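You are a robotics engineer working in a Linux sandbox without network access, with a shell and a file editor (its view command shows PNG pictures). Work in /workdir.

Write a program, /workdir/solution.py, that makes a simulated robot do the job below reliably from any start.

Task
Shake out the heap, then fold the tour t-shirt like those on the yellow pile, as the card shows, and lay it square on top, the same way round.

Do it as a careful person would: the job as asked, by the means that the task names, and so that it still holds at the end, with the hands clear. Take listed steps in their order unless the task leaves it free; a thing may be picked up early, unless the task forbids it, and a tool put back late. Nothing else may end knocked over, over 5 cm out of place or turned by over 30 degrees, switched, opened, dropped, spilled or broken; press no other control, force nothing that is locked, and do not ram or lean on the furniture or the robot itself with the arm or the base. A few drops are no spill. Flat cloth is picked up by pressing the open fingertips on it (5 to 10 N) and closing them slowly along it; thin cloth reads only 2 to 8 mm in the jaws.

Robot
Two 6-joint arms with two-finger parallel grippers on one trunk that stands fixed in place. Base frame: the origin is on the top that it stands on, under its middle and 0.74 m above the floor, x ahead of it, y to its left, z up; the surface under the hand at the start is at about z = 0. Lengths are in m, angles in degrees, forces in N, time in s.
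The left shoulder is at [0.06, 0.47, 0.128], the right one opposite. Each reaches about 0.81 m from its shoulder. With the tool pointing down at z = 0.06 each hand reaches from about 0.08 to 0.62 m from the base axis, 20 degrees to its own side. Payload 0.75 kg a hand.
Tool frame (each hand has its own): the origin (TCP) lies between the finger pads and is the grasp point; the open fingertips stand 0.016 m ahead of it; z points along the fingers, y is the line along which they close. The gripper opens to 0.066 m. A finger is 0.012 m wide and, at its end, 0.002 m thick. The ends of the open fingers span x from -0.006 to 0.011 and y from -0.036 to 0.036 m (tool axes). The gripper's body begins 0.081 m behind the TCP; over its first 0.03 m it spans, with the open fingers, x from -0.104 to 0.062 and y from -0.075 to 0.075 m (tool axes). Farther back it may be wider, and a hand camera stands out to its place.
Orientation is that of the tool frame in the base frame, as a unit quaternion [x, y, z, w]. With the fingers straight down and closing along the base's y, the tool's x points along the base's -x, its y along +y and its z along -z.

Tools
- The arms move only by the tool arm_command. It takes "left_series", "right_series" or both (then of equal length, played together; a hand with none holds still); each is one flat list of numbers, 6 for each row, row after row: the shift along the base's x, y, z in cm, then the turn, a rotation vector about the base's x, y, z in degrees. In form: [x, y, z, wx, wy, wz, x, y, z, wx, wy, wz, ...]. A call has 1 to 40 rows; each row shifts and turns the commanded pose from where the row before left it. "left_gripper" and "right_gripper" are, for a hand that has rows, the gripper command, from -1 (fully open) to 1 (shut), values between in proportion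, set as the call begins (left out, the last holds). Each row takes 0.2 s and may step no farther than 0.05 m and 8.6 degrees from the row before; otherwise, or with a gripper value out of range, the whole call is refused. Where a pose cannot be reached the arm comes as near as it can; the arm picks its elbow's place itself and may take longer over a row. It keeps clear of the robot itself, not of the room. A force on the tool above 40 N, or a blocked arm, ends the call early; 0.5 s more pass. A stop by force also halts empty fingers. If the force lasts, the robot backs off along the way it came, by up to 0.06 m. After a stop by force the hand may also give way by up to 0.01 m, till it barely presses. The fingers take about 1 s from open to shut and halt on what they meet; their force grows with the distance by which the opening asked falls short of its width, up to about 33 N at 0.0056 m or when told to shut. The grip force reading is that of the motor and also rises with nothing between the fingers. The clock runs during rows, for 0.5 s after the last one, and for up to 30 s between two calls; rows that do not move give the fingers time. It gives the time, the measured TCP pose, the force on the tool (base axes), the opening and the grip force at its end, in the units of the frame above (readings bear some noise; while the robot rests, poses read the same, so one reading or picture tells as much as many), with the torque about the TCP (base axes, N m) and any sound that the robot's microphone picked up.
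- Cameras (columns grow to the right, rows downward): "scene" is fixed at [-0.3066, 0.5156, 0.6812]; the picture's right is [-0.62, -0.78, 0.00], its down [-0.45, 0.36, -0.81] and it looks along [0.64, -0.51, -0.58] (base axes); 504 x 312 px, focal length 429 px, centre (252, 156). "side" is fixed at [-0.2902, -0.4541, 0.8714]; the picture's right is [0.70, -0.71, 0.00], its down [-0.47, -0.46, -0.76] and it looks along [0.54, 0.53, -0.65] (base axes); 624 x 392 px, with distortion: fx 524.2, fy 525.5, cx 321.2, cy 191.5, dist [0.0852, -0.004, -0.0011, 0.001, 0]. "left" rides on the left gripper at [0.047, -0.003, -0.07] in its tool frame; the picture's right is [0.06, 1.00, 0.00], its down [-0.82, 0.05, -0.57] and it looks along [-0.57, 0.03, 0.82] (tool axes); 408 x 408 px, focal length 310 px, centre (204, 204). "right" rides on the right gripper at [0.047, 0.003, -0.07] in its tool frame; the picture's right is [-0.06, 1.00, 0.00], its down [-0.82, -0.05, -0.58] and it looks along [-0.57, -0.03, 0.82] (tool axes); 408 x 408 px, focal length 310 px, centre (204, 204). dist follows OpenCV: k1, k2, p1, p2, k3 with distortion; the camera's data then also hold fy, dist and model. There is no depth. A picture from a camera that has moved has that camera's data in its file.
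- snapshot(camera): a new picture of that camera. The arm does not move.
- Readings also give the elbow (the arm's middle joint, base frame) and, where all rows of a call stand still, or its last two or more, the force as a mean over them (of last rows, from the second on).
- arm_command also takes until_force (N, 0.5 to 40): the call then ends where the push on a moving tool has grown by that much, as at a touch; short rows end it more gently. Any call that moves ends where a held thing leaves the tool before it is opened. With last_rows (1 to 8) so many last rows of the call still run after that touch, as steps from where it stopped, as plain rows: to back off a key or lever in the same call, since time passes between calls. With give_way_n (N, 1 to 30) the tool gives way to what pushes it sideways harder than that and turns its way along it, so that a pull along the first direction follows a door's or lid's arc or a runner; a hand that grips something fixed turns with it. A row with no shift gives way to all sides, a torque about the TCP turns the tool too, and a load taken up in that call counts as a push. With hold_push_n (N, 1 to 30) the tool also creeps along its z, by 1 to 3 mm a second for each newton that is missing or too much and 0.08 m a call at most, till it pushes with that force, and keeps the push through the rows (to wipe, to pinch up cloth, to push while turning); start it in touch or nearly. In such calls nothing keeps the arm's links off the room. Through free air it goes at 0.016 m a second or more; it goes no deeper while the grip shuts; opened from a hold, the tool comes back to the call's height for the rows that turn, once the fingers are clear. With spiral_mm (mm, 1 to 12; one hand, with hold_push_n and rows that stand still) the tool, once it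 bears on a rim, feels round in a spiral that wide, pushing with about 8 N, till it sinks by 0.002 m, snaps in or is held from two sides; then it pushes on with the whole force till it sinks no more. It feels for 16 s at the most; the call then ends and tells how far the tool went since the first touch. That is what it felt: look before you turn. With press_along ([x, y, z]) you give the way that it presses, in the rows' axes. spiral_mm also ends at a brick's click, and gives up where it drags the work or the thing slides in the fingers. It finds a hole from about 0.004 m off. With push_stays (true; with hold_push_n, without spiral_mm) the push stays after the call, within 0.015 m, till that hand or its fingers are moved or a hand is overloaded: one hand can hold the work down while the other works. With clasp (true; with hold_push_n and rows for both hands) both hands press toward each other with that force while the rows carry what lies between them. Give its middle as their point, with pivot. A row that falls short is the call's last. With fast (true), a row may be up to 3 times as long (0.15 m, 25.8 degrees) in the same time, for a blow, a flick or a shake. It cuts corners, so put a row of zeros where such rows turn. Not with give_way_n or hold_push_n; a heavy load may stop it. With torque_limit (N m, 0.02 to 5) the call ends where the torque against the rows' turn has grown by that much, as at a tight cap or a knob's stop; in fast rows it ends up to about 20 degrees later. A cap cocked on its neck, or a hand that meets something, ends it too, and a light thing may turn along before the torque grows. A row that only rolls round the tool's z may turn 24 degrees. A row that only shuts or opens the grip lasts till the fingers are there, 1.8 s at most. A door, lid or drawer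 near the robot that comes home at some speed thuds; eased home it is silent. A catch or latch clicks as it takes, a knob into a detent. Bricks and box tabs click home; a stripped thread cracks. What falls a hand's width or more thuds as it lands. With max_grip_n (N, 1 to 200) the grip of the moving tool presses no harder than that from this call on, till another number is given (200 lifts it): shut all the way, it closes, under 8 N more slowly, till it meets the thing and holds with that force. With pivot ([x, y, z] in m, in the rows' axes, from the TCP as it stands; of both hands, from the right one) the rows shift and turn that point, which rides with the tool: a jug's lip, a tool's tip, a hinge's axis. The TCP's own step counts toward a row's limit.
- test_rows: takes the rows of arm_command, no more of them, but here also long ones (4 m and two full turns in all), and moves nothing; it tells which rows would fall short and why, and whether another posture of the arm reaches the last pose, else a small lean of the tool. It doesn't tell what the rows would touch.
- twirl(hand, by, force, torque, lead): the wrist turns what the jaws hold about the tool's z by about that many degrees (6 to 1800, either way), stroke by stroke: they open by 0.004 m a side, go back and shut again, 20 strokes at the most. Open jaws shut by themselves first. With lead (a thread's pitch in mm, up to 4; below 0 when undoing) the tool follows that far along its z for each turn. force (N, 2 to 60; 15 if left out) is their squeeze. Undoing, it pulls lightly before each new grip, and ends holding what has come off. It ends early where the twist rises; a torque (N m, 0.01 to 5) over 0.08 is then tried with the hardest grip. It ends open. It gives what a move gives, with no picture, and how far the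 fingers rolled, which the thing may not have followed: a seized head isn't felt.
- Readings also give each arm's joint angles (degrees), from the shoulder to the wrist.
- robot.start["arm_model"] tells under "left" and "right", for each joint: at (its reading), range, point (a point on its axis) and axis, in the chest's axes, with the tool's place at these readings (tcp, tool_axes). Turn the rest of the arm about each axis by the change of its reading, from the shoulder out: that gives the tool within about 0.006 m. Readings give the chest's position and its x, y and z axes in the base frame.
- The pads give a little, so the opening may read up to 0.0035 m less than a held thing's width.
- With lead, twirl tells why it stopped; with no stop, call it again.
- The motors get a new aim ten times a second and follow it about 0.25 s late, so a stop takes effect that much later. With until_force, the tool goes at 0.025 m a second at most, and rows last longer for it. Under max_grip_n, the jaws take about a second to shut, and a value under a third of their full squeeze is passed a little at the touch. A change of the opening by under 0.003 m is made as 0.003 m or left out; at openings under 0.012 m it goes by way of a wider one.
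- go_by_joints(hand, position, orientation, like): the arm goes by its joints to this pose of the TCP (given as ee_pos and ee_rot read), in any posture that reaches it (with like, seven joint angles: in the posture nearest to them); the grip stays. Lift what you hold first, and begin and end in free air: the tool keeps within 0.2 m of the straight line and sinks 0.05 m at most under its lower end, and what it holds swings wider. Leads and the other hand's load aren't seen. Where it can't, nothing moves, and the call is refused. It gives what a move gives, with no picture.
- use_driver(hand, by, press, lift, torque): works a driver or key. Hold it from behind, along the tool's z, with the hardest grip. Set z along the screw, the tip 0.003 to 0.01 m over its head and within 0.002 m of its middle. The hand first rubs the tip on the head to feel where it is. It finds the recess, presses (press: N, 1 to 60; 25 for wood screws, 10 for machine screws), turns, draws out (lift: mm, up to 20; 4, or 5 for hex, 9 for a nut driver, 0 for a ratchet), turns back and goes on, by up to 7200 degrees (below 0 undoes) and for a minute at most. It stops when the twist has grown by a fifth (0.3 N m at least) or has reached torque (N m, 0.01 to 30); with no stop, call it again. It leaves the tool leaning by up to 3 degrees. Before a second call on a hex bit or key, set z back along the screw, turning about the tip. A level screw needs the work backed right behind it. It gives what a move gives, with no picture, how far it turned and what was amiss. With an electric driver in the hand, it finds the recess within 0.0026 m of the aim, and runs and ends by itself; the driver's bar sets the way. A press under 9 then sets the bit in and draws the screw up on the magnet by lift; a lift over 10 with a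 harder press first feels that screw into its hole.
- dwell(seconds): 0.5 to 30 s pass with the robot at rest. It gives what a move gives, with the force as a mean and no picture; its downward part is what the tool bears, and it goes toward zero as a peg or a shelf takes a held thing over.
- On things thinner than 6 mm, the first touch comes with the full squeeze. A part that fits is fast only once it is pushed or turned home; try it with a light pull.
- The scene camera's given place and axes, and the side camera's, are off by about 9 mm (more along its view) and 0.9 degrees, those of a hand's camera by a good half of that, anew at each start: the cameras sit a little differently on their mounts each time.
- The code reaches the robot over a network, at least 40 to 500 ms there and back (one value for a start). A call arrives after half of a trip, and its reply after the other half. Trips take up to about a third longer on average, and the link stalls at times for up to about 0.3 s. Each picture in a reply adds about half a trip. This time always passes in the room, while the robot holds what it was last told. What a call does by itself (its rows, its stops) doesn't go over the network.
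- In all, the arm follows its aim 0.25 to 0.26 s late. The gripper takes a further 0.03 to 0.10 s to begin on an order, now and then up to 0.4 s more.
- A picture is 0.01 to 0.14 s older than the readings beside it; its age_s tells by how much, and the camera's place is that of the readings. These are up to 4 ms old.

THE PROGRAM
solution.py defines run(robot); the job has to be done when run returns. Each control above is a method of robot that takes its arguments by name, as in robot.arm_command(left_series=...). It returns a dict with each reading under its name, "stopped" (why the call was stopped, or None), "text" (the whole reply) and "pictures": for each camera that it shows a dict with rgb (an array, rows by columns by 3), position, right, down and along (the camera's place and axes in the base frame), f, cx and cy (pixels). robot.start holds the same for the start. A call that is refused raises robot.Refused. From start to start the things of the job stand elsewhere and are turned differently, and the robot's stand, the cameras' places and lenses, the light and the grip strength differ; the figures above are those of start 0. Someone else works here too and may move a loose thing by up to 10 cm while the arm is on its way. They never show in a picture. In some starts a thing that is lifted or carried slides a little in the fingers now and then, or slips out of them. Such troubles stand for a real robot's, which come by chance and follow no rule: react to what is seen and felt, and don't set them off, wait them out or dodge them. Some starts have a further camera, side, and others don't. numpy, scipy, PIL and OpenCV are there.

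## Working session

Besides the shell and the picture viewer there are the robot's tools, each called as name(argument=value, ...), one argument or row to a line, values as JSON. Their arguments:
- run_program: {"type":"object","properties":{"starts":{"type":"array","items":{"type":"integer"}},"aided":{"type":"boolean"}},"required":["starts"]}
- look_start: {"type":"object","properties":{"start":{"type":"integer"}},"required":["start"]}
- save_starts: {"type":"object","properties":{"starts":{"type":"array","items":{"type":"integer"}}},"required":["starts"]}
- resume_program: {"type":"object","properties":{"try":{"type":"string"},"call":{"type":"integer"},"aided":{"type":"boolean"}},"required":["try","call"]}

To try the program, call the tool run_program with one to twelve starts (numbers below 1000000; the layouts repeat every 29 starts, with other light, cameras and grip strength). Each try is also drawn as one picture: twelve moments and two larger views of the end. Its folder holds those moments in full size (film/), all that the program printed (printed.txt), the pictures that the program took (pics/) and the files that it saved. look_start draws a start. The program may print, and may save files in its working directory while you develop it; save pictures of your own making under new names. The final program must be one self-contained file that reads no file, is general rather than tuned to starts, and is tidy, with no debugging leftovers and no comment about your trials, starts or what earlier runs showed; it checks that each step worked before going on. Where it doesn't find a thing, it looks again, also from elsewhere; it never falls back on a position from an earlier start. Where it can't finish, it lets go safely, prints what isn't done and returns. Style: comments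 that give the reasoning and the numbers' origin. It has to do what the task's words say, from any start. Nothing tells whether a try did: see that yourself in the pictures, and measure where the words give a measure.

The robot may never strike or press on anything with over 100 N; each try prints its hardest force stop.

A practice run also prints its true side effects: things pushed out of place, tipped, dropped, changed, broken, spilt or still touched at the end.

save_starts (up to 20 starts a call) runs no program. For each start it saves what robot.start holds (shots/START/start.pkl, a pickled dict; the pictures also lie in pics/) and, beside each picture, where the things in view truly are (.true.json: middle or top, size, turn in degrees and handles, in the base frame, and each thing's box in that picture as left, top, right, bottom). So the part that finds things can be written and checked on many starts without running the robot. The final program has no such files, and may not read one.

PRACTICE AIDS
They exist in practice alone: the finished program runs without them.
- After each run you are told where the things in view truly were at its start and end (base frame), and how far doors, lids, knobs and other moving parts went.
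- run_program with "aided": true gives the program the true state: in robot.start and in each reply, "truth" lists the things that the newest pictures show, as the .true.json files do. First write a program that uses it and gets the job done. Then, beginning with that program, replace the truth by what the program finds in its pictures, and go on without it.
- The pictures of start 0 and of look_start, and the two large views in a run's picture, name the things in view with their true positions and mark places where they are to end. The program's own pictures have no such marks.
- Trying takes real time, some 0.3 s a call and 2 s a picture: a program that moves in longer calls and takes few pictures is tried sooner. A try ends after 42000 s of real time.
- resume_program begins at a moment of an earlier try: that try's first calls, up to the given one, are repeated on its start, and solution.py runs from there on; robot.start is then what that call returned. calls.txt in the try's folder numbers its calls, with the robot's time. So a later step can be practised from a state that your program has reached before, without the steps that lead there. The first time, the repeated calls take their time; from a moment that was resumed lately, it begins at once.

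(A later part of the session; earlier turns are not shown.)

```bash
cd /workdir; ls; ls dev | head -150; wc -l src/*.py; cat dev/goH.py; cat dev/build.py; cat dev/clean.py
```

```text
dev
old
pics
runs
shots
solution.py
src
src_B
src_C
src_D
src_E
src_E0
src_F
src_G
src_H
src_scoop
st
start0
view
ba0.py
ba1.py
build.py
cal_run.py
card.py
clean.py
cloth.py
cmp.py
col.py
cov.py
cov2.py
crop.py
d1.py
d2.py
dims.py
ds.py
dur.py
e1.py
eH.py
eI.py
eI2.py
ed.py
ex.py
f1.py
f2.py
f3.py
fake.py
g1.py
g2.py
goA.py
goB.py
goC.py
goD.py
goE.py
goF.py
goG.py
goG22.py
goH.py
goS.py
hang.py
hz.py
hz1.py
hz2.py
hz3.py
hz4.py
jit.py
k1.py
kin.py
lay.py
lib.py
logged.py
m.py
many.py
mkstate.py
mont.py
o1.py
o2.py
o3.py
p1.py
p2.py
p3.py
p4.py
p5.py
pick.py
pile0.py
pile1.py
prof.py
q.py
q2.py
q3.py
q4.py
r1.py
r10.py
r11.py
r12.py
r13.py
r14.py
r15.py
r16.py
r17.py
r2.py
r20.py
r21.py
r22.py
r23.py
r24.py
r25.py
r26.py
r27.py
r28.py
r29.py
r3.py
r30.py
r31.py
r32.py
r33.py
r34.py
r35.py
r36.py
r37.py
r38.py
r39.py
r4.py
r40.py
r41.py
r42.py
r43.py
r44.py
r45.py
r46.py
r47.py
r48.py
r49.py
r5.py
r50.py
r51.py
r52.py
r53.py
r54.py
r55.py
r56.py
r57.py
r58.py
r59.py
r6.py
r60.py
r61.py
r62.py
r63.py
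r64.py
r65.py
r66.py
r67.py
r68.py
r69.py
r7.py
r70.py
r71.py
r72.py
r73.py
r74.py
r75.py
r76.py
r77.py
r78.py
r79.py
r8.py
r9.py
rl.py
runA.py
    12 src/00_head.py
   173 src/10_kin.py
   242 src/20_cam.py
   227 src/30_arms.py
   269 src/40_see.py
    80 src/50_table.py
   261 src/60_hands.py
   133 src/70_job.py
   291 src/72_spread.py
   121 src/74_fold.py
   136 src/76_stack.py
    44 src/78_run.py
  1989 total
LANES={}
def mm(x): return (np.asarray(x)*1e3).round().astype(int).tolist()
def after(cls,name,fn,before=None):
    f=getattr(cls,name)
    def w(s,*a,**k):
        if before: before(s,*a)
        r=f(s,*a,**k)
        if fn: fn(s,r,*a)
        return r
    setattr(cls,name,w)
def watch(J,R):
    """notes and extra pictures"""
    H,A,E=J.hands,J.arms,J.eyes; pinch,let_go=H.pinch,H.let_go; J.stage='spread'; J.why=0; tr=lambda:R.truth.get('tour t-shirt')
    def stage(n): return lambda *a:setattr(J,'stage',n if isinstance(n,str) else n(*a))
    def pinch2(spots):
        if J.why: R.note('say',J.why); J.why=0
        R.note('spots',spots={h:vars(s) for h,s in spots.items()})
        try: pinch(spots)
        finally: R.note('pinch',w={h:A.width(h) for h in spots},pose=dict(A.pose))
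        if J.stage in('hem','stack','mend'): E.snap(*spots)
    def let_go2(hs=HANDS,sweep=None):
        if any(A.holds(h) for h in HANDS):
            R.note('release',w={h:A.width(h) for h in HANDS},pose=dict(A.pose))
            if J.stage in('hem','stack','mend'): E.snap(*HANDS,*E.fixed)
        let_go(hs,sweep)
    H.pinch,H.let_go=pinch2,let_go2
    def looked(s,r,*a):
        if J.fresh:
            if J.stage!='spread': E.snap(*E.fixed)
            R.note('look',J.stage,truth=tr())
    after(Job,'overview',looked,lambda s,*a:setattr(J,'fresh',J.last_look[0] is not A.reply))
    after(Job,'look_past_right_hand',lambda *a:R.note('look','keep',truth=tr()))
    after(Calibration,'fit',lambda s,r,*a:setattr(J,'fit',r))
    def surveyed(*a):
        p=J.table.pile; R.note('cal',fit=J.fit,errors=A.calibration.errors,wood=E.wood)
        R.note('pile',origin=p.lie.origin,way=p.lie.way,size=(p.width,p.length,p.height),label=p.label,layout=(J.table.layout.origin,J.table.layout.way),truth=dict(R.truth),space=J.table.space.astype(np.float16))
    after(Job,'survey',surveyed)
    after(Job,'print_near',lambda s,r,*a:R.note('label',label=r[1],n=len(r[0])))
    after(Job,'check_pile',lambda s,r:R.note('say','pile%d'%r))
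    after(Spread,'__init__',lambda s,*a:R.note('spread',matched=s.matched,rec=s.recognised,up=s.face_up,lie=(s.lie.origin,s.lie.way),area=area(s.patch.mask),showing=s.showing,flat=s.roughness()<1,rough=s.roughness()))
    after(Oblong,'__init__',lambda s,*a:(R.note('lie',lie=(s.lie.origin,s.lie.way),size=s.length,widths=s.widths),R.note('say','O%d%s'%(s.length*1e3,mm(s.widths[::4])))))
    for k in('by_a_side','by_a_sleeve','by_a_tip','take_back'): after(Spreader,k,None,lambda *a,k=k:setattr(J,'why',k[5:]))
    after(Spreader,'trail',lambda s,r,*a:(R.note('look','trail',truth=tr(),held=s.laid[0]),R.note('say','%d'%(1e3*length(r.inner-s.laid[0])))))
    after(Folder,'fold_side',stage(lambda s,r,g,side:'side%d'%side))
    after(Folder,'strip',stage('hem'))
    after(Folder,'collar_found',lambda s,r,st,g:(R.note('look','drag',truth=tr(),pose=dict(A.pose),collar=r,guess=g.origin),R.note('say','c%s'%mm(g.local(r)))))
    after(Stacker,'lift',None,stage('stack'))
    after(Spreader,'lay_by_ends',None,lambda s:R.note('say','ENDS'))
    cs=cuff_faces_right
    def cs2(patch,frame):
        u,v=frame.local(patch.points).T; reach=np.array([np.max(-u[abs(v-s)<.004],initial=0) for s in np.arange(-.23,.201,.005)]); st=(reach[10:]-reach[:-10])*(np.maximum(reach[10:],reach[:-10])>.21)
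        r=cs(patch,frame); R.note('say','%s%d/%d'%('A' if r else 'B',st.max()*1e3,st.min()*1e3)); return r
    globals()['cuff_faces_right']=cs2
    after(Arms,'in_reach',lambda s,r,*a:r or R.note('say','nr'))
    J.hung=0
    def hung(*a):
        if J.hung: J.hung=0; E.snap(*E.fixed); R.note('look','hang',truth=tr(),pose=dict(A.pose),w={h:A.width(h) for h in HANDS})
    after(Stacker,'lay',None,lambda *a:setattr(J,'hung',1)); after(Hands,'check',hung)
    f=Laid.__init__
    def measured(s,job):
        try:
            f(s,job); fl=[s.flap(h) for h in(.01,.015)]
            R.note('say','off%s th%d out%s fl%s'%(mm(s.offset),s.thickness*1e3,mm(s.out),[0 if x is None else round(len(x)*.04) for x in fl]))
        finally:
            E.snap(*E.fixed); R.note('look','laid',truth=tr(),all=dict(R.truth)); t=tr()
            if t: R.note('say','top%d'%(1e3*(t['top_z']-J.table.pile.height)))
    Laid.__init__=measured
    after(Stacker,'brush',None,lambda s,fl,lv:R.note('say','BRUSH%s'%mm(fl.mean(0))))
    rng=np.random.default_rng(int(time.time()*1e3)%2**31)
    def tilts(*a):
        k=int(rng.choice([0,1,2,2])); g=globals(); g['SHAKE_TILT'],g['LAY_TILT']=[(.10,.10),(.17,.10),(.17,.135)][k]; R.note('tilt',k=k); R.note('say','T%d'%k)
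    after(Spreader,'lay_by_side',None,tilts)
    hg=Spreader.hang
    def hang2(s,span,depth,squared):
        hg(s,span,depth,squared)
        if squared: E.snap('scene'); R.note('hung',truth=tr(),pose=dict(A.pose))
    Spreader.hang=hang2
def job(R):
    J=Job(R); watch(J,R); S,K=Spreader(J),Stacker(J)
    for n in range(20):
        try: attempt(J,S,K,n>0); R.note('say','DONE'); J.stage='spread'
        except TimeoutError as x: R.note('say','END '+str(x)); return
        except (Trouble,R.Refused,ValueError,IndexError,cv2.error) as x:
            import traceback
            R.note('trouble',text=str(x),tb=traceback.format_exc()); J.stage='spread'
def run(robot):
    import traceback
    cv2.setNumThreads(1); globals()['JOB_SECONDS']=2000
    R=Logged(robot); R.until=time.time()+265*60; V=LANES.get(int(os.getcwd().split('start')[-1].split('_')[0]),{}); globals().update(V); R.note('variant',V=V)
    try: job(R)
    except Exception: R.note('error',text=traceback.format_exc())
# usage: build.py runfile  -> solution.py (dev build)
import glob,sys
s=''.join(open(f).read()+'\n\n' for f in sorted(glob.glob('/workdir/src/[1-8]*.py')))
s+=open('/workdir/dev/logged.py').read()+''.join(open('/workdir/dev/'+f).read() for f in sys.argv[1:])
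s='import os\nos.environ.setdefault("OPENBLAS_NUM_THREADS","1")\n'+s
open('/workdir/solution.py','w').write(s); compile(s,'s','exec')
# clean.py : solution.py from src only
import glob
s='\n\n'.join(open(f).read() for f in sorted(glob.glob('/workdir/src/[0-8]*.py')))
open('/workdir/solution.py','w').write(s); compile(s,'s','exec'); print(len(s.splitlines()),'lines; longest',max(map(len,s.splitlines())))
```

```bash
cd /workdir; cat src/00_head.py src/70_job.py src/72_spread.py src/78_run.py
```

```text
"""Shake out the heaped tour t-shirt, fold it as the card shows and lay it on the pile.

1. Survey: the cameras and the arms' readings are calibrated on the table's wood grain; the
   pile, the card and the free table are found in views from above.
2. Spread: the shirt is hung from one lowest corner after the other and shaken, till a hem corner
   and the sleeve of the same side are held. By these it is laid out, until it is flat and face down.
3. Fold: both sides with their sleeves go in to the pile's width, then the hem goes to the collar.
4. Stack: the bundle is lifted by its collar end and laid on the pile, which turns the print up.

The shirt is looked at anew before each pinch, and the jaws are read after each pinch and carry.
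What has gone wrong is spread and folded again. Lengths are in metres, angles in degrees.
"""
# --------------------------------------------------------------------- job

# Poses from which the two hand cameras together see all of the table between pile, card and edge.
LOOK = {"left": place((0.37, 0.31, 0.49), 38, -9, -162), "right": place((0.18, -0.04, 0.48), 48, 24, 148)}
LEFT_LOOK = place((0.22, 0.26, 0.55), 46, -18, -153)      # the most that the left one sees alone
PARK = {"left": place((0.35, 0.42, 0.3), roll=-90), "right": place((0.28, -0.33, 0.3), roll=90)}
# Views of the table with much lean and roll between them, which the calibration needs.
SURVEY = {"left": [place((0.3, 0.3, 0.25), -20), place((0.33, 0.1, 0.22), -10), place((0.33, 0.1, 0.22), roll=-80),
                   place((0.2, 0.2, 0.42), 30, 0, -165), place((0.45, 0.44, 0.42), 35, 0, -165), LOOK["left"]],
          "right": [place((0.3, -0.35, 0.25), -20), place((0.3, -0.2, 0.22), -10), place((0.3, -0.2, 0.22), roll=80),
                    place((0.33, -0.17, 0.42), 30, 0, 165), place((0.1, -0.22, 0.42), 30, 0, 165), LOOK["right"]]}
JOB_SECONDS = 300       # the job takes about so long, and is given three times as much


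class Job:
    """The robot's arms, eyes and hands, and what they have found on the table."""

    def __init__(self, robot):
        self.arms = Arms(robot)
        self.eyes, self.hands = Eyes(self.arms), Hands(self.arms)
        self.table = None
        self.undone = "the shirt is neither spread, folded nor on the pile"
        self.last_look = None, []       # the arms' reply at the last look, and its pictures

    def check_time(self, needed=0):
        if self.arms.reply["time_s"] + needed > 3 * JOB_SECONDS:
            raise TimeoutError("the time that was set for the job is up")

    def tour(self):
        """Pictures of the whole table by the hand cameras."""
        pictures = []
        for poses in zip(*SURVEY.values()):
            self.arms.go(dict(zip(HANDS, poses)), {h: FULL_OPENING for h in HANDS})
            pictures += self.eyes.snap(*HANDS)
        return pictures

    def survey(self):
        """Calibrate, and find the pile, the card and the free table."""
        pictures, fixed = self.tour(), self.eyes.snap(*self.eyes.fixed)
        calibration = Calibration(self.arms.calibration.errors)
        matches, miss = calibration.fit([calibration.correct(p) for p in pictures + fixed])
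        if matches < 200 or miss > CELL:
            raise Trouble("the cameras do not agree on the table")
        self.arms.calibration = calibration
        self.arms.update_poses()
        self.eyes.learn_wood(pictures + fixed)
        top = self.eyes.top(pictures)
        # The pile covers more of the table than the heap does, and shows its print.
        places = [GRID[mask].mean(axis=0) for mask in patches(top.yellow) if area(mask) > 0.015]
        table = Table(self.find_pile(places), top)
        if table.spare < -0.03:     # a sleeve's tip may curl up against something by that much
            raise Trouble("there is no room within both arms' reach to lay the shirt flat")
        if abs(wrap(table.pile.lie.way)) > 60:
            raise Trouble("the pile is so turned that the arms would have to cross over it")
        self.table, self.arms.room = table, table.room

    def find_pile(self, places):
        """Look at each place from two sides, and from two more if need be."""
        for xy in places:
            pictures = []
            for picture in self.views_of(xy):
                pictures.append(picture)
                try:
                    pile = Pile(self.eyes, pictures)
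                except Trouble:
                    continue
                if 0.8 * SHIRT_LENGTH < 2 * pile.length < 1.2 * SHIRT_LENGTH:
                    return pile
        raise Trouble("the pile is not found")

    def check_pile(self):
        """Whether the pile's own print shows; if that has moved, the pile is measured again."""
        old = self.table.pile
        pictures, label = self.print_near(old.lie.origin)
        if label is None or abs(label[2] - old.height) > 0.008:
            return False
        if length(label - old.label) > 0.01:
            pile = Pile(self.eyes, pictures)
            # Where the shirt touches the pile they look like one, and only the print's shift is known.
            if max(abs(pile.width - old.width), abs(pile.length - old.length)) > 0.01:
                pile.width, pile.length = old.width, old.length
                pile.lie = Lie(old.lie.origin + (label - old.label)[:2], old.lie.way)
            self.table = Table(pile, self.table.top)
            self.arms.room = self.table.room
        return True

    def print_near(self, xy, least=2):
        """At least so many pictures of a place, and the middle of the print that they show there, or None."""
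        pictures = []
        for picture in self.views_of(xy):
            pictures.append(picture)
            label = Pile.find_label(self.eyes, pictures)
            if label is not None and len(pictures) >= least:
                break
        return pictures, label

    def beside_pile(self, pictures, z=0.003):
        """The largest piece of cloth that the pictures show beside the pile, or None; a scrap does not count."""
        top = self.eyes.top(pictures, z)
        found = patches(top.yellow & ~self.table.pile.mask(0.015))
        return Patch(found[0], top) if found and area(found[0]) > 0.002 else None

    def shirt_in(self, pictures, z=0.003):
        patch = self.beside_pile(pictures, z)
        if patch is None:
            raise Trouble("the shirt is not in sight")
        return patch

    def overview(self):
        """Let go and take pictures from above, unless nothing has moved since the last ones."""
        if self.last_look[0] is not self.arms.reply:
            self.hands.let_go()
            self.arms.go(LOOK, {h: FULL_OPENING for h in HANDS})
            self.last_look = self.arms.reply, self.eyes.snap(*HANDS)
        return self.last_look[1]

    def look(self, z=0.003):
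        """The shirt, whose edges lie at about the height z, as seen from above or else from all round."""
        return self.beside_pile(self.overview(), z) or self.shirt_in(self.tour(), z)

    def look_past_right_hand(self):
        """Let go with the left hand only, and look at the shirt with its camera."""
        self.hands.let_go(["left"])
        self.arms.go({"left": LEFT_LOOK}, {"left": FULL_OPENING})
        return self.shirt_in(self.eyes.snap("left", *self.eyes.fixed))

    def views_of(self, xy):
        """Pictures of a place on the pile by the right hand's camera, from one side after the other."""
        self.hands.let_go()
        for shift in ((0.08, 0.02), (-0.06, 0.0), (0.02, 0.08), (0.06, -0.06)):
            pose = viewing("right", at(xy + shift, 0.38), at(xy, 0.04), 160)
            self.arms.go({"left": PARK["left"], "right": pose}, {"right": FULL_OPENING})
            yield self.eyes.snap("right")[0]
# --------------------------------------------------------------- spreading

# Of each side of the shirt, the right hand takes the hem corner and the left hand the sleeve tip.
CORNER = {"right": HEM, "left": SLEEVE}
OUTWARD = {"right": toward(-45), "left": toward(13)}
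CORNER_SLACK = {"right": 0.045, "left": 0.032}      # so far out of place, a corner is still drawn straight in folding
TIP_RANGE = {"right": 0.16, "left": 0.09}       # so far from its place, a tip may stand for a corner that is tucked under
# Laying down by two hands: a row, the share of the way that is made by then, and the height as a share of the
# hanging length. In the end the hands go forward about as fast as they sink, so that the cloth does not pile up.
ENDS_LAYING = np.array([[0, 0, 1.16], [4, 0, 0.775], [10, 0.5, 0.41], [16, 1, 0.09], [17, 1, 0.025]])
# The hem's free corner meets the table at 0.8 of that length. A shallow stretch there makes it trail and not tuck under.
SIDE_LAYING = np.array([[0, 0, 1.16], [3, 0, 0.87], [8, 0.3, 0.72], [12, 0.675, 0.41], [16, 1, 0.1], [17, 1, 0.025]])
DIAGONAL = length(SLEEVE + HEM * (1, -1))       # from a sleeve's tip to the opposite hem corner: no line is longer
WHOLE_TRAIL = DIAGONAL - 2 * CORNER_GRIP - 0.036      # hems and cuffs curl, which takes some 3 cm off
CUFF_STEP, SHOULDER_STEP = 0.145, 0.097     # a free sleeve stands out steeply at its cuff, and slopes at its shoulder
SIDE_TILT = 0.075       # a sleeve sticks out farther than a hem corner, so its hand is this much higher
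MOST_LAYS = 10          # a pleat that has outlasted so many is better shaken out from a single corner
TRAIL_VIEW = viewing("right", np.array([0.32, -0.14, 0.28]), np.array([0.33, 0.03, 0]), -35)


def open_share(patch):
    return area(patch.mask) / cv2.contourArea(SHIRT.corners.astype(np.float32))


def cuff_faces_right(patch, frame):
    """Whether the cloth that reaches back from the hands' line falls off steeply to the right, and only there."""
    u, v = frame.local(patch.points).T
    reach = np.array([np.max(-u[abs(v - s) < 0.004], initial=0) for s in np.arange(-0.23, 0.201, 0.005)])
    # Steps are taken over 5 cm. The free sleeve lies 0.25 to 0.33 m back; steps nearer to the hands are pleats.
    steps = (reach[10:] - reach[:-10]) * (np.maximum(reach[10:], reach[:-10]) > 0.21)
    return steps.max() > CUFF_STEP and steps.min() > -SHOULDER_STEP


class Spread:
    """What is seen of the shirt: how its flat part lies, and how well its corners show."""

    def __init__(self, patch, guess=None):
        self.patch = patch
        self.lie = SHIRT.refined(guess, patch) if guess else SHIRT.fitted(patch, range(0, 360, 4))
        self.misses = SHIRT.misses(self.lie, patch)[0]
        self.matched = SHIRT.matched(self.lie, patch)
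        # Doubled along any one line, the shirt still covers more than half of its area.
        self.recognised = open_share(patch) > 0.52
        inked = ~patch.top.yellow & patch.mask & (length(GRID - self.lie.place(PRINT)) < 0.07)
        self.face_up = area(inked) > 0.002      # the disc covers 0.005 square metres
        self.due = {(h, side): self.lie.place(CORNER[h] * (side, 1)) for h in HANDS for side in (1, -1)}
        self.tips, self.showing = {}, {}
        for (hand, side), due in self.due.items():
            # A corner shows from 0 to 1, by how near its place and how square the tip is that stands for it.
            tip = patch.tip_toward(self.lie.axes @ (OUTWARD[hand] * (side, 1)), due, TIP_RANGE[hand])
            self.tips[hand, side] = due if tip is None else tip
            self.showing[hand, side] = 0 if tip is None else np.exp(-(length(tip - due) / 0.06)**2) * patch.squareness(tip)

    def worth(self, side):
        """How well a side shows; a hem corner that is not the true one does more harm than such a sleeve tip."""
        return self.showing["right", side] * np.sqrt(self.showing["left", side])

    def miss_near(self, uv, within):
        """How far the cloth's edge is from the pattern's, on average round a place of the pattern."""
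        return self.misses[length(SHIRT.points - uv) < within].mean()

    def roughness(self):
        """The worst fault, in units of what folding still smooths out: a pleat, a tucked collar or hem, a slack corner."""
        # Its blurred rim makes a quite flat shirt look 4 % larger than the pattern.
        return max((1.04 - open_share(self.patch)) / 0.065,
                   self.miss_near((0, SHIRT_LENGTH), 0.13) / 0.013, self.miss_near((0, 0), 0.1) / 0.008,
                   *(length(self.tips[key] - due) / CORNER_SLACK[key[0]] if self.showing[key] else np.inf
                     for key, due in self.due.items()))

    def spot(self, hand, side, line=None):
        tip = self.tips[hand, side]
        return Corner(tip, self.patch.outward_at(tip), line)


class Spreader:
    """Gets the shirt from a heap to lying flat and face down.

    Whatever a hanging cloth is held by, a corner hangs lowest. So one hand finds the ends of a
    diagonal; laid down by these the shirt shows a whole side, and laid down by that it is flat.
    """

    def __init__(self, job):
        self.job, self.arms, self.hands = job, job.arms, job.hands
        self.laid = []      # where the hands were when they last laid the shirt down
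        self.lays = 0           # by a side, since the shirt last hung from one hand
        self.repeats = 0        # how many of those in a row were by the same side
        self.misses = 0         # pinches that missed in a row

    def free_x(self, y, gap):
        """How far ahead a thing may be at y if it is to keep this gap from the card."""
        xs = np.arange(0.36, 0.62, 0.005)
        blocked = sample(self.job.table.space, np.c_[xs, np.full(len(xs), y)]) < 0
        return (xs[blocked.argmax()] if blocked.any() else xs[-1]) - gap

    def trail(self, hanging):
        """Hang the shirt from the left hand, shake it and lay it toward +y; returns a spot at its loose end."""
        first = np.array([min(0.33, self.free_x(0, 0.16)), -0.05])
        way = np.array([0.03, hanging + 0.06])      # longer than the cloth, which draws it straight
        roll = np.clip(self.arms.pose["left"][5], -120, 0)
        move = self.arms.move().by(UP * 0.07, ["left"], CALM)
        move.to({"left": place(at(first, 0.605), 40, 0, roll), "right": PARK["right"]})
        for _ in range(2):
            move.by(-UP * 0.13, ["left"], rows=1).by(UP * 0.13, ["left"], rows=1)
        move.wait(2 * ROW).to({"left": place(at(first + 0.08 * way, hanging - 0.03), 30, 0, roll)})
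        move.to({"left": place(at(first + 0.5 * way, hanging / 2), 0, 0, roll)})
        move.to({"left": at(first + 0.87 * way, 0.07), "right": TRAIL_VIEW})
        move.to({"left": at(first + way, 0.035)}, CALM).run()
        self.hands.check("left")
        self.laid = [self.arms.pose["left"][:2]]
        cloth = self.job.shirt_in(self.job.eyes.snap("right"))
        tip = cloth.farthest_from(self.laid[0])
        return Corner(tip, cloth.outward_at(tip))

    def took(self, spots):
        """Pinch the spots if they are in reach."""
        if self.hands.plan(spots) is None:
            return False
        self.hands.pinch(spots)
        return True

    def shake_out(self, height):
        """Take the heap in the middle with wide open fingers; held there, it hangs some 0.4 m long."""
        heap = self.job.look()
        depth = distance_to(~heap.mask)[heap.mask]
        inner = heap.points[depth > depth.max() / 2]
        for xy in inner[np.argsort(length(inner - heap.centre))][::100]:
            if self.took({"left": Spot(xy - (FULL_OPENING / 2, 0), 0, FULL_OPENING, range(-30, 31, 15), height)}):
                return self.trail(0.42)
        raise Trouble("the heap is out of reach")

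    def take_back(self):
        """Lift a badly laid shirt off the pile by the part that lies nearest to the left arm."""
        pile = self.job.table.pile
        spots = [Spot(pile.lie.place((u, v)), pile.lie.way, 0.05, range(-90, 91, 15), pile.height + PRESS)
                 for u in (-0.05, 0, 0.05) for v in (0.04, 0, -0.04)]
        self.hands.let_go()
        for spot in sorted(spots, key=lambda s: length(s.inner - SHOULDER["left"][:2])):
            if self.took({"left": spot}):
                self.arms.move().by(UP * 0.35, ["left"], CALM).run()
                return self.trail(0.45)
        raise Trouble("the shirt on the pile is out of reach")

    def stretch(self, spot, least=WHOLE_TRAIL):
        """Go from one lowest corner to the next till the trail is a diagonal, and lay the shirt down by its ends."""
        self.job.check_time()
        self.lays = self.repeats = 0
        for tries_left in (2, 1, 0):
            self.hands.let_go()
            self.hands.pinch({"left": spot})
            spot = self.trail(DIAGONAL - CORNER_GRIP)
            if (length(spot.inner - self.laid[0]) > least or not tries_left) and self.took({"right": spot}):
                self.lay_by_ends()
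                return self.go_on_from_ends()
            least = WHOLE_TRAIL

    def stretch_from_sleeve(self, spot):
        """From a sleeve the opposite hem corner hangs lowest, even if the sleeve's tip is folded in by 2 cm."""
        self.stretch(spot, WHOLE_TRAIL - 0.02)

    def hang(self, span, depth, squared):
        """Hang the shirt, depth long, from both hands and shake it."""
        hands = self.hands
        high, line = np.array([0.32, 0.11 if squared else 0.15]), hands.held["left"] - hands.held["right"]
        move = self.arms.move().by(UP * 0.07, speed=CALM)
        move.to(hands.pair((high + hands.held["right"] + line / 2) / 2, 88 + wrap(heading(line) - 88) / 3,
                           min(span, length(line)), 0.6 * depth, squared=squared))
        move.to(hands.pair(high, 88, span, 1.14 * depth, squared=squared))
        for _ in range(2):
            move.by(-UP * 0.1, rows=1).by(UP * 0.1, rows=1)
        move.wait(3 * ROW).run()
        hands.check(*HANDS)

    def lay(self, laying, span, depth, first, last, squared):
        """Lay the hanging shirt down; first and last are the middle between the hands and their line's heading."""
        move = self.arms.move()
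        for k in range(round(laying[-1, 0]) + 1):
            made, height = (np.interp(k, laying[:, 0], column) for column in laying.T[1:])
            turned = min(made * (2.5 - 1.5 * made), 1)      # the line is straight before much cloth is down
            x, y, way = np.add(first, np.subtract(last, first) * (made, made, turned))
            tilt = SIDE_TILT * min(height, 1) * squared
            move.to(self.hands.pair(np.array([x, y]), way, span, height * depth, tilt, squared=squared), rows=1 if k else 5 + squared)
        move.run()
        self.hands.check(*HANDS)
        self.laid = [self.arms.pose[h][:2] for h in HANDS]

    def lay_by_ends(self):
        """Lay the shirt down toward the card by the ends of a diagonal."""
        held = self.hands.held
        span = min(length(held["left"] - held["right"]) + 0.015, DIAGONAL - 2 * CORNER_GRIP)
        last = np.array([min(0.42, self.free_x(-0.05, 0.085)), -0.05]) + span / 2 * toward(82)
        self.hang(span, 0.33, 0)
        self.lay(ENDS_LAYING, span, 0.33, (0.16, 0.14, 78), (*last, 82), 0)

    def go_on_from_ends(self):
        """Laid down by a diagonal, the shirt shows its free sleeve, whose cuff faces the hem corner that is held."""
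        patch, (left, right) = self.job.look_past_right_hand(), self.laid
        frame = Lie((left + right) / 2, heading(left - right))
        if cuff_faces_right(patch, frame):
            # The right hand has the hem corner and keeps it; with the free sleeve, that makes a side.
            tip = patch.tip_toward(frame.axes @ toward(202))
            spots = {"left": Corner(tip, patch.outward_at(tip), heading(tip - right)), "right": Spot(right, 0, 0, [])}
            if self.took({"left": bound_for(spots, self.side_ends())["left"]}):
                return self.lay_by_side(0.06)
        # The ends are the wrong way round, so the left hand takes over the right one's, which is a true corner.
        patch = self.job.look()
        tip = patch.tip_toward(-frame.axes[:, 1], patch.nearest_to(right), 0.06)
        spot = Corner(tip, patch.outward_at(tip))
        if self.hands.plan({"left": spot}):
            self.stretch_from_sleeve(spot)

    def side_ends(self):
        """Where the fingertips are when the shirt has been laid out by its far side."""
        return {h: self.job.table.layout.place(CORNER[h] - CORNER_GRIP * OUTWARD[h]) for h in HANDS}

    def side_spots(self, seen, side):
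        line = heading(seen.tips["left", side] - seen.tips["right", side])
        return bound_for({h: seen.spot(h, side, line) for h in HANDS}, self.side_ends())

    def lay_by_side(self, slack):
        """Lay the shirt out by a side, drawing up to so much slack out of it."""
        ends, held = self.side_ends(), self.hands.held
        line, depth = ends["left"] - ends["right"], SLEEVE[0] + HEM[0]
        span = min(length(held["left"] - held["right"]) + slack, length(line) + 0.006)
        self.lays, self.repeats = self.lays + 1, self.repeats + 1
        self.hang(span, depth, 1)
        self.lay(SIDE_LAYING, span, depth, (0.04, 0.12, 104), (*(ends["right"] + line / 2), heading(line)), 1)
        self.hands.let_go(sweep=at(0.03 * toward(-15), 0))

    def sides_to_take(self, seen):
        """The sides that are worth taking, best first; what is held ends as side 1, so side -1 turns the shirt over."""
        if not self.lays or abs(wrap(seen.lie.way - self.job.table.layout.way)) > 30:
            return [side for side in ((-1, 1) if seen.face_up else (1, -1)) if seen.worth(side) > 0.3]
        # A fault at a held corner is taken up again with each pinch of it, and pleats the free side.
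        # It only falls out when the other side is held, even if that has to be taken by a tucked corner.
        allowed = 2 if seen.worth(-1) < 0.35 else 1 if seen.face_up else 4
        return [side for side in ((1, -1) if self.repeats < allowed else (-1, 1))
                if seen.showing["right", side] > 0 and seen.showing["left", side] > 0.1]

    def by_a_side(self, seen):
        for side in self.sides_to_take(seen) if self.lays < MOST_LAYS else []:
            if self.took(self.side_spots(seen, side)):
                self.repeats *= side == 1
                self.lay_by_side(0.03)
                return True
        return False

    def by_a_sleeve(self, seen):
        for side in sorted((1, -1), key=lambda s: -seen.showing["left", s]):
            spot = seen.spot("left", side)
            if seen.showing["left", side] > 0.4 and self.hands.plan({"left": spot}):
                self.stretch_from_sleeve(spot)
                return True
        return False

    def by_a_tip(self, patch):
        """What lies farthest from where the shirt was last held is a corner."""
        held = np.linspace(self.laid[0], self.laid[-1], 20)
        for tip in patch.edge[np.argsort(-cKDTree(held).query(patch.edge)[0])][:200:20]:
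            spot = Corner(tip, patch.outward_at(tip))
            if self.hands.plan({"left": spot}):
                self.stretch(spot)
                return True
        return False

    def ready(self, seen):
        """Whether the shirt lies flat and face down where it can be folded; each further lay lowers the demand a little."""
        return (seen.roughness() < np.clip(0.85 + 0.05 * self.lays, 1, 1.2) and not seen.face_up
                and abs(wrap(seen.lie.way - self.job.table.layout.way)) < 15)

    def step(self, seen):
        """One step toward flat, by the shortest way that what is seen allows and that has not just failed."""
        if seen.recognised and self.misses < 2 and (self.by_a_side(seen) or self.by_a_sleeve(seen)):
            return
        if not (self.laid and self.misses == 0 and self.by_a_tip(seen.patch)):
            # The heap is some 7 cm high and covers a sixth of the shirt's area; each pinch that misses goes deeper.
            heights = (0.05, 0.03, 0.012) if open_share(seen.patch) < 0.21 else (0.012, 0.004, 0.0)
            self.stretch(retried(self.shake_out, heights))

    def spread(self):
        """Go on till the shirt has been laid down ready for folding; returns how it lies."""
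        while True:
            seen = Spread(self.job.look())
            if self.laid and self.ready(seen):
                self.laid, self.lays, self.repeats = [], 0, 0
                return seen.lie
            self.job.check_time()
            try:
                self.step(seen)
                self.misses = 0
            except Missed:
                self.misses += 1
# -------------------------------------------------------------- all in turn

MOST_FAILURES = 8


def attempt(job, spreader, stacker, again):
    """Spread, fold and stack the shirt, from wherever it lies."""
    job.hands.put_down()
    job.check_time()
    if job.table is None:
        job.survey()
    # After a failure the shirt may lie on the pile and hide its print.
    elif again and not job.check_pile() and (stacker.lifted or not job.beside_pile(job.overview())):
        job.check_time(JOB_SECONDS)
        stacker.lifted = False
        job.undone = "the shirt is neither spread, folded nor on the pile"
        spreader.stretch(retried(lambda _: spreader.take_back()))
    stacker.lifted = False
    lie, folder = spreader.spread(), Folder(job)
    job.undone = "the shirt is neither folded nor on the pile"
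    way = folder.fold_sides(lie).way
    way = retried(lambda _: folder.fold_hem(way))
    job.undone = "the shirt is not on the pile"
    stacker.stack(way)


def run(robot):
    job = Job(robot)
    spreader, stacker, reason = Spreader(job), Stacker(job), None
    for failures in range(MOST_FAILURES):
        try:
            attempt(job, spreader, stacker, failures > 0)
            reason = None
            break
        except TimeoutError as error:
            reason = error
            break
        # The last three come of outlines that make no sense; the next attempt begins with a new look.
        except (Trouble, robot.Refused, ValueError, IndexError, cv2.error) as error:
            reason = error
    job.hands.put_down()
    job.arms.go(PARK)
    if reason:
        print(f"Not done: {job.undone} ({reason}).")
```

```bash
cd /workdir/dev; cat tryB.py; cat logged.py; cat rl.py; cat ../src/60_hands.py
```

```text
# tryB.py gofile "[starts]" : the dev runner on the stand-in
from ex import *
import lib
def one(n):
    exec(open(sys.argv[1]).read(),vars(lib)); F=Fake(n%29,n//29); params(F,np.random.default_rng(n)); R=Logged(F,'/tmp/f%d.pkl'%n); vars(lib).update(lib.LANES.get(n,{})); lib.BOTH_HALVES=0; lib.JOB_SECONDS=200; lib.WIDTH_SLACK=.06; lib.SIZE_SLACK=.06
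    try: lib.job(R)
    except Exception: R.note('error',text=traceback.format_exc())
    print(n,F.warn,flush=True)
with mp.Pool(2,maxtasksperchild=1) as p: p.map(one,eval(sys.argv[2]),1)
import os,pickle,time
class Logged:
    """Wraps the robot: every call goes to log.pkl (a stream of pickles)."""
    def __init__(s,robot,path='log.pkl'):
        s.r=robot; s.start=robot.start; s.Refused=robot.Refused; s.f=open(path,'wb'); s.truth={}; s.t=0; s.until=1e18; s.put('start',{},robot.start)
    def put(s,kind,args,r):
        s.t=r.get('time_s',s.t); r=dict(r)
        for t in r.get('truth') or []:
            k=t['name']
            if not(k.startswith('folded') and t['centre'][2]<.02): s.truth[k]=t
        r['pictures']={k:{**p,'rgb':cv2.imencode('.jpg',np.ascontiguousarray(p['rgb']),[1,98,cv2.IMWRITE_JPEG_SAMPLING_FACTOR,cv2.IMWRITE_JPEG_SAMPLING_FACTOR_444])[1]} for k,p in (r.get('pictures') or {}).items()}
        pickle.dump((kind,s.t,time.time(),args,r),s.f); s.f.flush()
    def note(s,*a,**k):
        pickle.dump(('note',s.t,time.time(),a,k),s.f); s.f.flush()
    def __getattr__(s,name):
        fn=getattr(s.r,name)
        def call(**k):
            if time.time()>s.until: raise TimeoutError('wall')
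            r=fn(**k); s.put(name,k,r); return r
        return call
def read_log(path):
    f=open(path,'rb'); o=[]
    while True:
        try: e=pickle.load(f)
        except Exception: return o
        if e[0]!='note':
            for p in e[4]['pictures'].values(): p['rgb']=cv2.imdecode(p['rgb'],1)
        o.append(e)
from lib import *
def L(n,r='007'): return read_log(f'/workdir/runs/{r}_start{n}/log.pkl' if r[0]=='0' else f'/tmp/{r}{n}.pkl')
def lanes(r): return sorted(int(f.split('start')[-1].split('/')[0]) for f in glob.glob(f'/workdir/runs/{r}_start*/log.pkl'))
if __name__=='__main__':
  for n in eval(sys.argv[2]) if len(sys.argv)>2 else lanes(sys.argv[1]):
    G=L(n,sys.argv[1]); o=['== %d wall %.0f min sim %.0f:'%(n,(G[-1][2]-G[0][2])/60,G[-1][1])]
    for k,t,w,a,r in G:
        if k!='note':
            if r.get('stopped'): o.append('STOP(%s)'%r['stopped'][:40])
            if 'out of reach' in r.get('text',''): o.append('REACH')
            continue
        if a[0]=='cal': o.append('cal(%d,%.2f)'%(r['fit'][0],r['fit'][1]*1e3))
        if a[0]=='pinch': o.append('%.0f:P[%s]'%(t,' '.join('%s%.1f'%(h[0],r['w'][h]*1e3) for h in r['w'])))
        if a[0]=='look' and r['truth'] and a[1] not in('trail','hang','drag'): o.append('L[%s %.2f]'%(a[1][:5] if a[1]!='spread' else '',r['truth'].get('lies_open',-1)))
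        if a[0]=='spread': o.append('m%.2f%s%s'%(r['matched'],'^' if r['up'] else '','r%.1f'%r['rough'] if r.get('rough',9)<3 else ''))
        if a[0]=='trouble': o.append('T(%s)'%r['text'][:40])
        if a[0]=='say': o.append(str(a[1]))
        if a[0]=='error': o.append('|'.join(r['text'].strip().split('\n')[-4:]))
    print(*o)
# ---------------------------------------------------------------- pinching

PRESS = 0.003       # aiming this far under the table makes the soft joints press with 5 to 10 N
DEEPER = 0.005      # adds 5 to 10 N
RELEASE = 0.03      # wider open, low fingers would drag the cloth apart
CORNER_GRIP, CORNER_OPENING = 0.024, 0.034
MOST_TILT = 13      # about the fingertips' line; more would carry the wrist out of reach


class Spot:
    """A pinch: one fingertip lands on the cloth at inner, the other one the opening farther outward.

    The closing line may be skewed from that heading by the angles given, at a cost. The outer
    fingertip comes down to the height, and the inner one stays higher by the cloth's thickness.
    """
    MOST_ROLL = 160

    def __init__(self, inner, outward, opening, skews, height=0.0, thickness=0.0):
        self.inner, self.outward, self.opening = np.asarray(inner, float), outward, opening
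        self.skews, self.height, self.thickness = skews, height, thickness
        self.unroll = 0.0      # by how much the wrist will have to roll back afterwards

    def pose(self, hand, grasp, opening):
        """The pose in which the fingers, so far open, just touch; a grasp is a skew, a flip and a lean."""
        skew, flip, lean = grasp
        tilt = min(np.degrees(self.thickness / opening), MOST_TILT)
        upright = turn(at(toward(self.outward + skew + 90), 0) * tilt) @ rz(self.outward + skew + flip) @ DOWN
        middle = self.inner_at(skew) + toward(self.outward + skew) * opening / 2
        # Near its own shoulder an arm is twice as stiff, and half the depth presses as hard.
        height = self.height + 0.002 * (length(middle - SHOULDER[hand][:2]) < 0.28)
        return touching(hand, at(middle, height), turn(upright[:, 1] * lean) @ upright, opening)

    def inner_at(self, skew):
        return self.inner

    def poses(self, hand, grasp):
        return [self.pose(hand, grasp, self.opening)]

    def closing(self, hand, grasp):
        """The steps from landing to holding, each a pose, an opening and a time."""
        # The fingers need 0.3 s to begin and shut at their full opening a second; meanwhile they sink on.
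        return [(raised(self.pose(hand, grasp, self.opening), -PRESS - 0.0005), 0.0, 0.3 + self.opening / FULL_OPENING)]

    def cost(self, skew, lean, axes):
        return abs(skew) + lean**2 / 30

    def choices(self, room, hand):
        """The grasps that are in reach, each with its cost and its pose, best first.

        The fingertips' heights are set, so the tool is free to lean about its closing line only.
        """
        found = []
        for grasp in itertools.product(self.skews, (-90, 90), range(-42, 43, 6)):
            poses, (skew, _, lean) = self.poses(hand, grasp), grasp
            if all(abs(p[5]) < 166 and beyond(hand, p) == 0 and not cramped(hand, p)
                   and room.gap({hand: p}) > room.MARGIN for p in poses):
                later = abs(poses[0][5] + skew - self.unroll)
                winding = 0.05 * (abs(poses[0][5]) + later) + max(later - self.MOST_ROLL, 0)
                found.append((self.cost(skew, lean, axes_of(hand, poses[0])) + winding, grasp, poses[0]))
        return sorted(found, key=lambda f: f[0])


class Corner(Spot):
    """A pinch across the edge at a corner; at best square to the line to the other hand, if that is given."""

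    def __init__(self, tip, pointing, line=None):
        outward = pointing if line is None else pointing + wrap(2 * (line + 90 - pointing)) / 2
        skews = [s for s in range(-165, 166, 15) if abs(outward + s - pointing) <= 75]
        super().__init__(tip - CORNER_GRIP * toward(pointing), outward, CORNER_OPENING, skews)
        self.aside = pointing - outward

    def inner_at(self, skew):
        """Jaws that are skewed toward the tip move along the seam; past the open hem they would get one panel only."""
        pivot = CORNER_GRIP / 2 * np.clip(np.sign(skew) * self.aside / 40, 0, 1)
        return self.inner + pivot * (toward(self.outward) - toward(self.outward + skew))


class Step(Spot):
    """A pinch across the step from a thin layer up to a thick stack; each fingertip drags only what it bears on.

    The inner one pins the stack. To keep the outer one bearing, the jaws close by stages and tilt more at each.
    """
    MOST_ROLL = 110     # leaning over the pile will take up the rest of the wrist's range

    def __init__(self, inner, outward, opening, slant):
        super().__init__(inner, outward, opening, range(-40, 41, 10), 0.001, 0.0065)
        self.slant = slant

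    def cost(self, skew, lean, axes):
        """Skew and lean add up to the slant at which the fingers will stand on the hanging cloth."""
        slant = skew - np.degrees(np.arcsin(axes[:2, 2] @ toward(self.outward + 90)))
        return abs(slant - self.slant) + super().cost(skew, lean, axes) / 2

    def poses(self, hand, grasp):
        return [self.pose(hand, grasp, w) for w in np.linspace(self.opening, 0.008, 4)]

    def closing(self, hand, grasp):
        stages = zip(self.poses(hand, grasp), np.linspace(self.opening, 0.008, 4))
        return [(raised(pose, -PRESS), w, ROW) if w > 0.01 else (raised(pose, -PRESS), 0.0, 3 * ROW)
                for pose, w in stages][1:]


def edge_spot(point, outward, grip, thickness, height=0.0):
    """A pinch across a straight edge, which lifts all its plies as a small flap and leaves no lasting crease.

    One fingertip lands by grip inside the edge, the other one clear of it.
    """
    return Spot(point - toward(outward) * grip, outward, min(grip + 0.01, FULL_OPENING), range(-50, 51, 10),
                height, thickness)


def bound_for(spots, ends):
    """Tell the spots of both hands where they will be carried to."""
    turned = wrap(heading(ends["left"] - ends["right"]) - heading(spots["left"].inner - spots["right"].inner))
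    for hand, spot in spots.items():
        spot.unroll = turned - bearing(hand, ends[hand]) + bearing(hand, spot.inner)
    return spots


def grasps_for(room, spots):
    """The grasps for one hand's spot or both hands' spots that keep the arms apart, best first."""
    options = [[(cost, h, grasp, room.balls(h, pose)) for cost, grasp, pose in s.choices(room, h)]
               for h, s in spots.items()]
    for choice in sorted(itertools.product(*options), key=lambda c: sum(option[0] for option in c)):
        if room.between(*(option[3] for option in choice)) > room.APART:
            yield {hand: grasp for _, hand, grasp, _ in choice}


def backward_lean(hand, point, way, most):
    """The lean that points the fingers as far back from a heading as the arm reaches; leaning across it helps."""
    local = rz(bearing(hand, point))[:2, :2]
    across = toward(way + 90) * np.sign(toward(way + 90) @ local[:, 0])
    leans = [side * across - back * toward(way) for back in range(most, -46, -5) for side in (0, 15, 30)]
    return next((lean for lean in leans if beyond(hand, place(point + TIP * UP, *(lean @ local)), 3) == 0), leans[-1])


def rolled_onto(hand, pose, line):
    """The pose, rolled till the jaws close as nearly along a line as they can."""
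    return eased(hand, pose + [0, 0, 0, 0, 0, wrap(2 * (heading(line @ axes_of(hand, pose)) - 90)) / 2])


class Hands:
    """Pinching cloth, carrying it and letting it go."""

    def __init__(self, arms):
        self.arms = arms
        self.pinched, self.held = {}, {}      # the poses and the fingertips' places at the last pinch

    def landing(self, poses):
        """The move that presses the open fingertips down; a hand that has no part in it keeps out of the way."""
        def higher(height):
            return {h: raised(p, height) for h, p in poses.items()}

        move, above = self.arms.move(), higher(0.09)
        if len(poses) == 2 and length(poses["left"][:2] - poses["right"][:2]) < 0.27:
            # A rolling wrist trails the rest of its arm, so the hands finish rolling well apart.
            move.to({h: p + np.r_[0.05 * unit(p[:2] - above[OTHER[h]][:2]), 0.03, 0, 0, 0] for h, p in above.items()})
            move.wait(2 * ROW).to(above, rows=2)
        else:
            move.to({**{h: PARK[h] for h in HANDS if not self.arms.holds(h)}, **above})
        return move.straight(higher(0.012), 2).straight(higher(0.001 - PRESS), 1).wait(ROW)

    def plan(self, spots):
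        """The best grasps that the robot can reach and the move to them, or None.

        Grasps of about the same cost are much alike, so after one that fails, ever more are skipped.
        """
        for rank, grasps in enumerate(itertools.islice(grasps_for(self.arms.room, spots), 101)):
            if np.sqrt(rank) % 1 == 0:
                move = self.landing({h: s.poses(h, grasps[h])[0] for h, s in spots.items()})
                if move.in_reach():
                    return grasps, move
        return None

    def shortfall(self, hand, spot):
        """How much deeper a hand that has landed on the bare table should aim, to press as it ought to."""
        bears, high = self.arms.bears(hand), -self.arms.sag(hand)
        if bears > 20:
            return high * (12 / bears - 1)      # the reading has a few newtons of friction in it
        # A hand that bears little, or has stayed high over its aim, may have one fingertip in the air.
        return DEEPER * (bears < 4.5 or high > 0.007 + spot.thickness)

    def pinch(self, spots):
        arms, plan = self.arms, self.plan(spots)
        if plan is None:
            raise Trouble("the cloth is out of reach")
        grasps, move = plan
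        if move.run({h: s.opening for h, s in spots.items()}):
            raise Missed("a hand met something on its way to the cloth")
        deeper = {h: self.shortfall(h, s) if s.height == 0 else 0 for h, s in spots.items()}
        if any(deeper.values()):
            arms.move().straight({h: raised(arms.pose[h], -depth) for h, depth in deeper.items()}, 1).run()
        for step in zip(*(s.closing(h, grasps[h]) for h, s in spots.items())):
            poses, openings, seconds = zip(*step)
            poses = {h: raised(pose, -deeper[h]) for h, pose in zip(spots, poses)}
            arms.move().straight(poses, round(max(seconds) / ROW)).run(dict(zip(spots, openings)))
        self.pinched = dict(arms.pose)
        self.held = {h: (p[:3] + TIP * axes_of(h, p)[:, 2])[:2] for h, p in self.pinched.items()}
        if not all(map(arms.holds, spots)):
            raise Missed("a pinch came up empty")

    def check(self, *hands):
        if self.arms.stopped or not all(map(self.arms.holds, hands)):
            raise Trouble(self.arms.stopped or "the cloth has slipped out")

    def skew(self, hand, line):
        """By how much the closing line at the pinch was off square to a heading."""
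        return wrap(2 * (heading(axes_of(hand, self.pinched[hand])[:, 1]) - line - 90)) / 2

    def carrying(self, hand, xy, z, turned=0.0, lean=(0.0, 0.0)):
        """The pose with the fingertips at xy and z, turned by so much since the pinch.

        lean is the way in which the fingers point, seen from above, times their angle from upright.
        """
        first = self.pinched[hand]
        roll = np.clip(first[5] + bearing(hand, xy) - bearing(hand, first) - turned, -165, 165)
        pose = eased(hand, place(at(xy, z + TIP), *(lean @ rz(bearing(hand, xy))[:2, :2]), roll))
        pose[:3] += TIP * (-UP - axes_of(hand, pose)[:, 2])
        return pose

    def pair(self, centre, way, span, z, tilt=0.0, leans=(0.0, 0.0), squared=1.0, least_apart=0, closing=None):
        """Poses for both hands, the left one lying toward way from the right one and higher by tilt.

        The share squared of the pinches' skew is rolled out, so that the jaws lie flat on hanging cloth;
        or the line is given along which they are to close.
        """
        room, line = self.arms.room, heading(self.held["left"] - self.held["right"])
        half = np.sqrt(span**2 - tilt**2) * toward(way) / 2
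        # The grippers are wider than a folded shirt, so close together they have to lean apart.
        for apart in range(least_apart, 40, 2):
            poses = {h: self.carrying(h, centre + k * half, z + k * tilt / 2, wrap(way - line) - squared * self.skew(h, line),
                                      lean - k * apart * toward(way))
                     for h, k, lean in zip(HANDS, (1, -1), np.broadcast_to(leans, (2, 2)))}
            if closing is not None:
                poses = {h: rolled_onto(h, p, closing) for h, p in poses.items()}
            if room.between(*(room.balls(h, p) for h, p in poses.items())) > room.APART:
                break
        return poses

    def put_down(self):
        """Lower what still hangs from the hands onto the middle of the table, and let it go."""
        arms = self.arms
        high = [h for h in HANDS if arms.holds(h) and arms.pose[h][2] > 0.15]
        if high:
            hand, roll = high[0], arms.pose[high[0]][5]
            self.let_go([OTHER[hand]])
            move = arms.move().to({OTHER[hand]: PARK[OTHER[hand]]}).by(UP * 0.1, [hand], CALM)
            move.to({hand: place((0.3, 0.08, 0.5), 30, 0, roll)}, CALM)
            move.to({hand: place((0.3, 0.14, 0.06), 30, 0, roll)}, CALM).run()
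        self.let_go()

    def let_go(self, hands=HANDS, sweep=None):
        """Open a little and draw the fingers back off the cloth; a sweep before that unrolls the flap they held."""
        arms = self.arms
        low = [h for h in hands if arms.pose[h][2] < 0.14 or arms.opening[h] == 0]
        if low:
            move = arms.move().wait(ROW)
            if sweep is not None:
                move.wait(ROW).by(sweep, low, rows=2)
            move.to({h: move.last[h][:3] - 0.05 * axes_of(h, arms.pose[h])[:, 2] for h in low}, rows=2)
            move.by(UP * 0.07, low, rows=1).run({h: max(arms.opening[h], RELEASE) for h in low})
```

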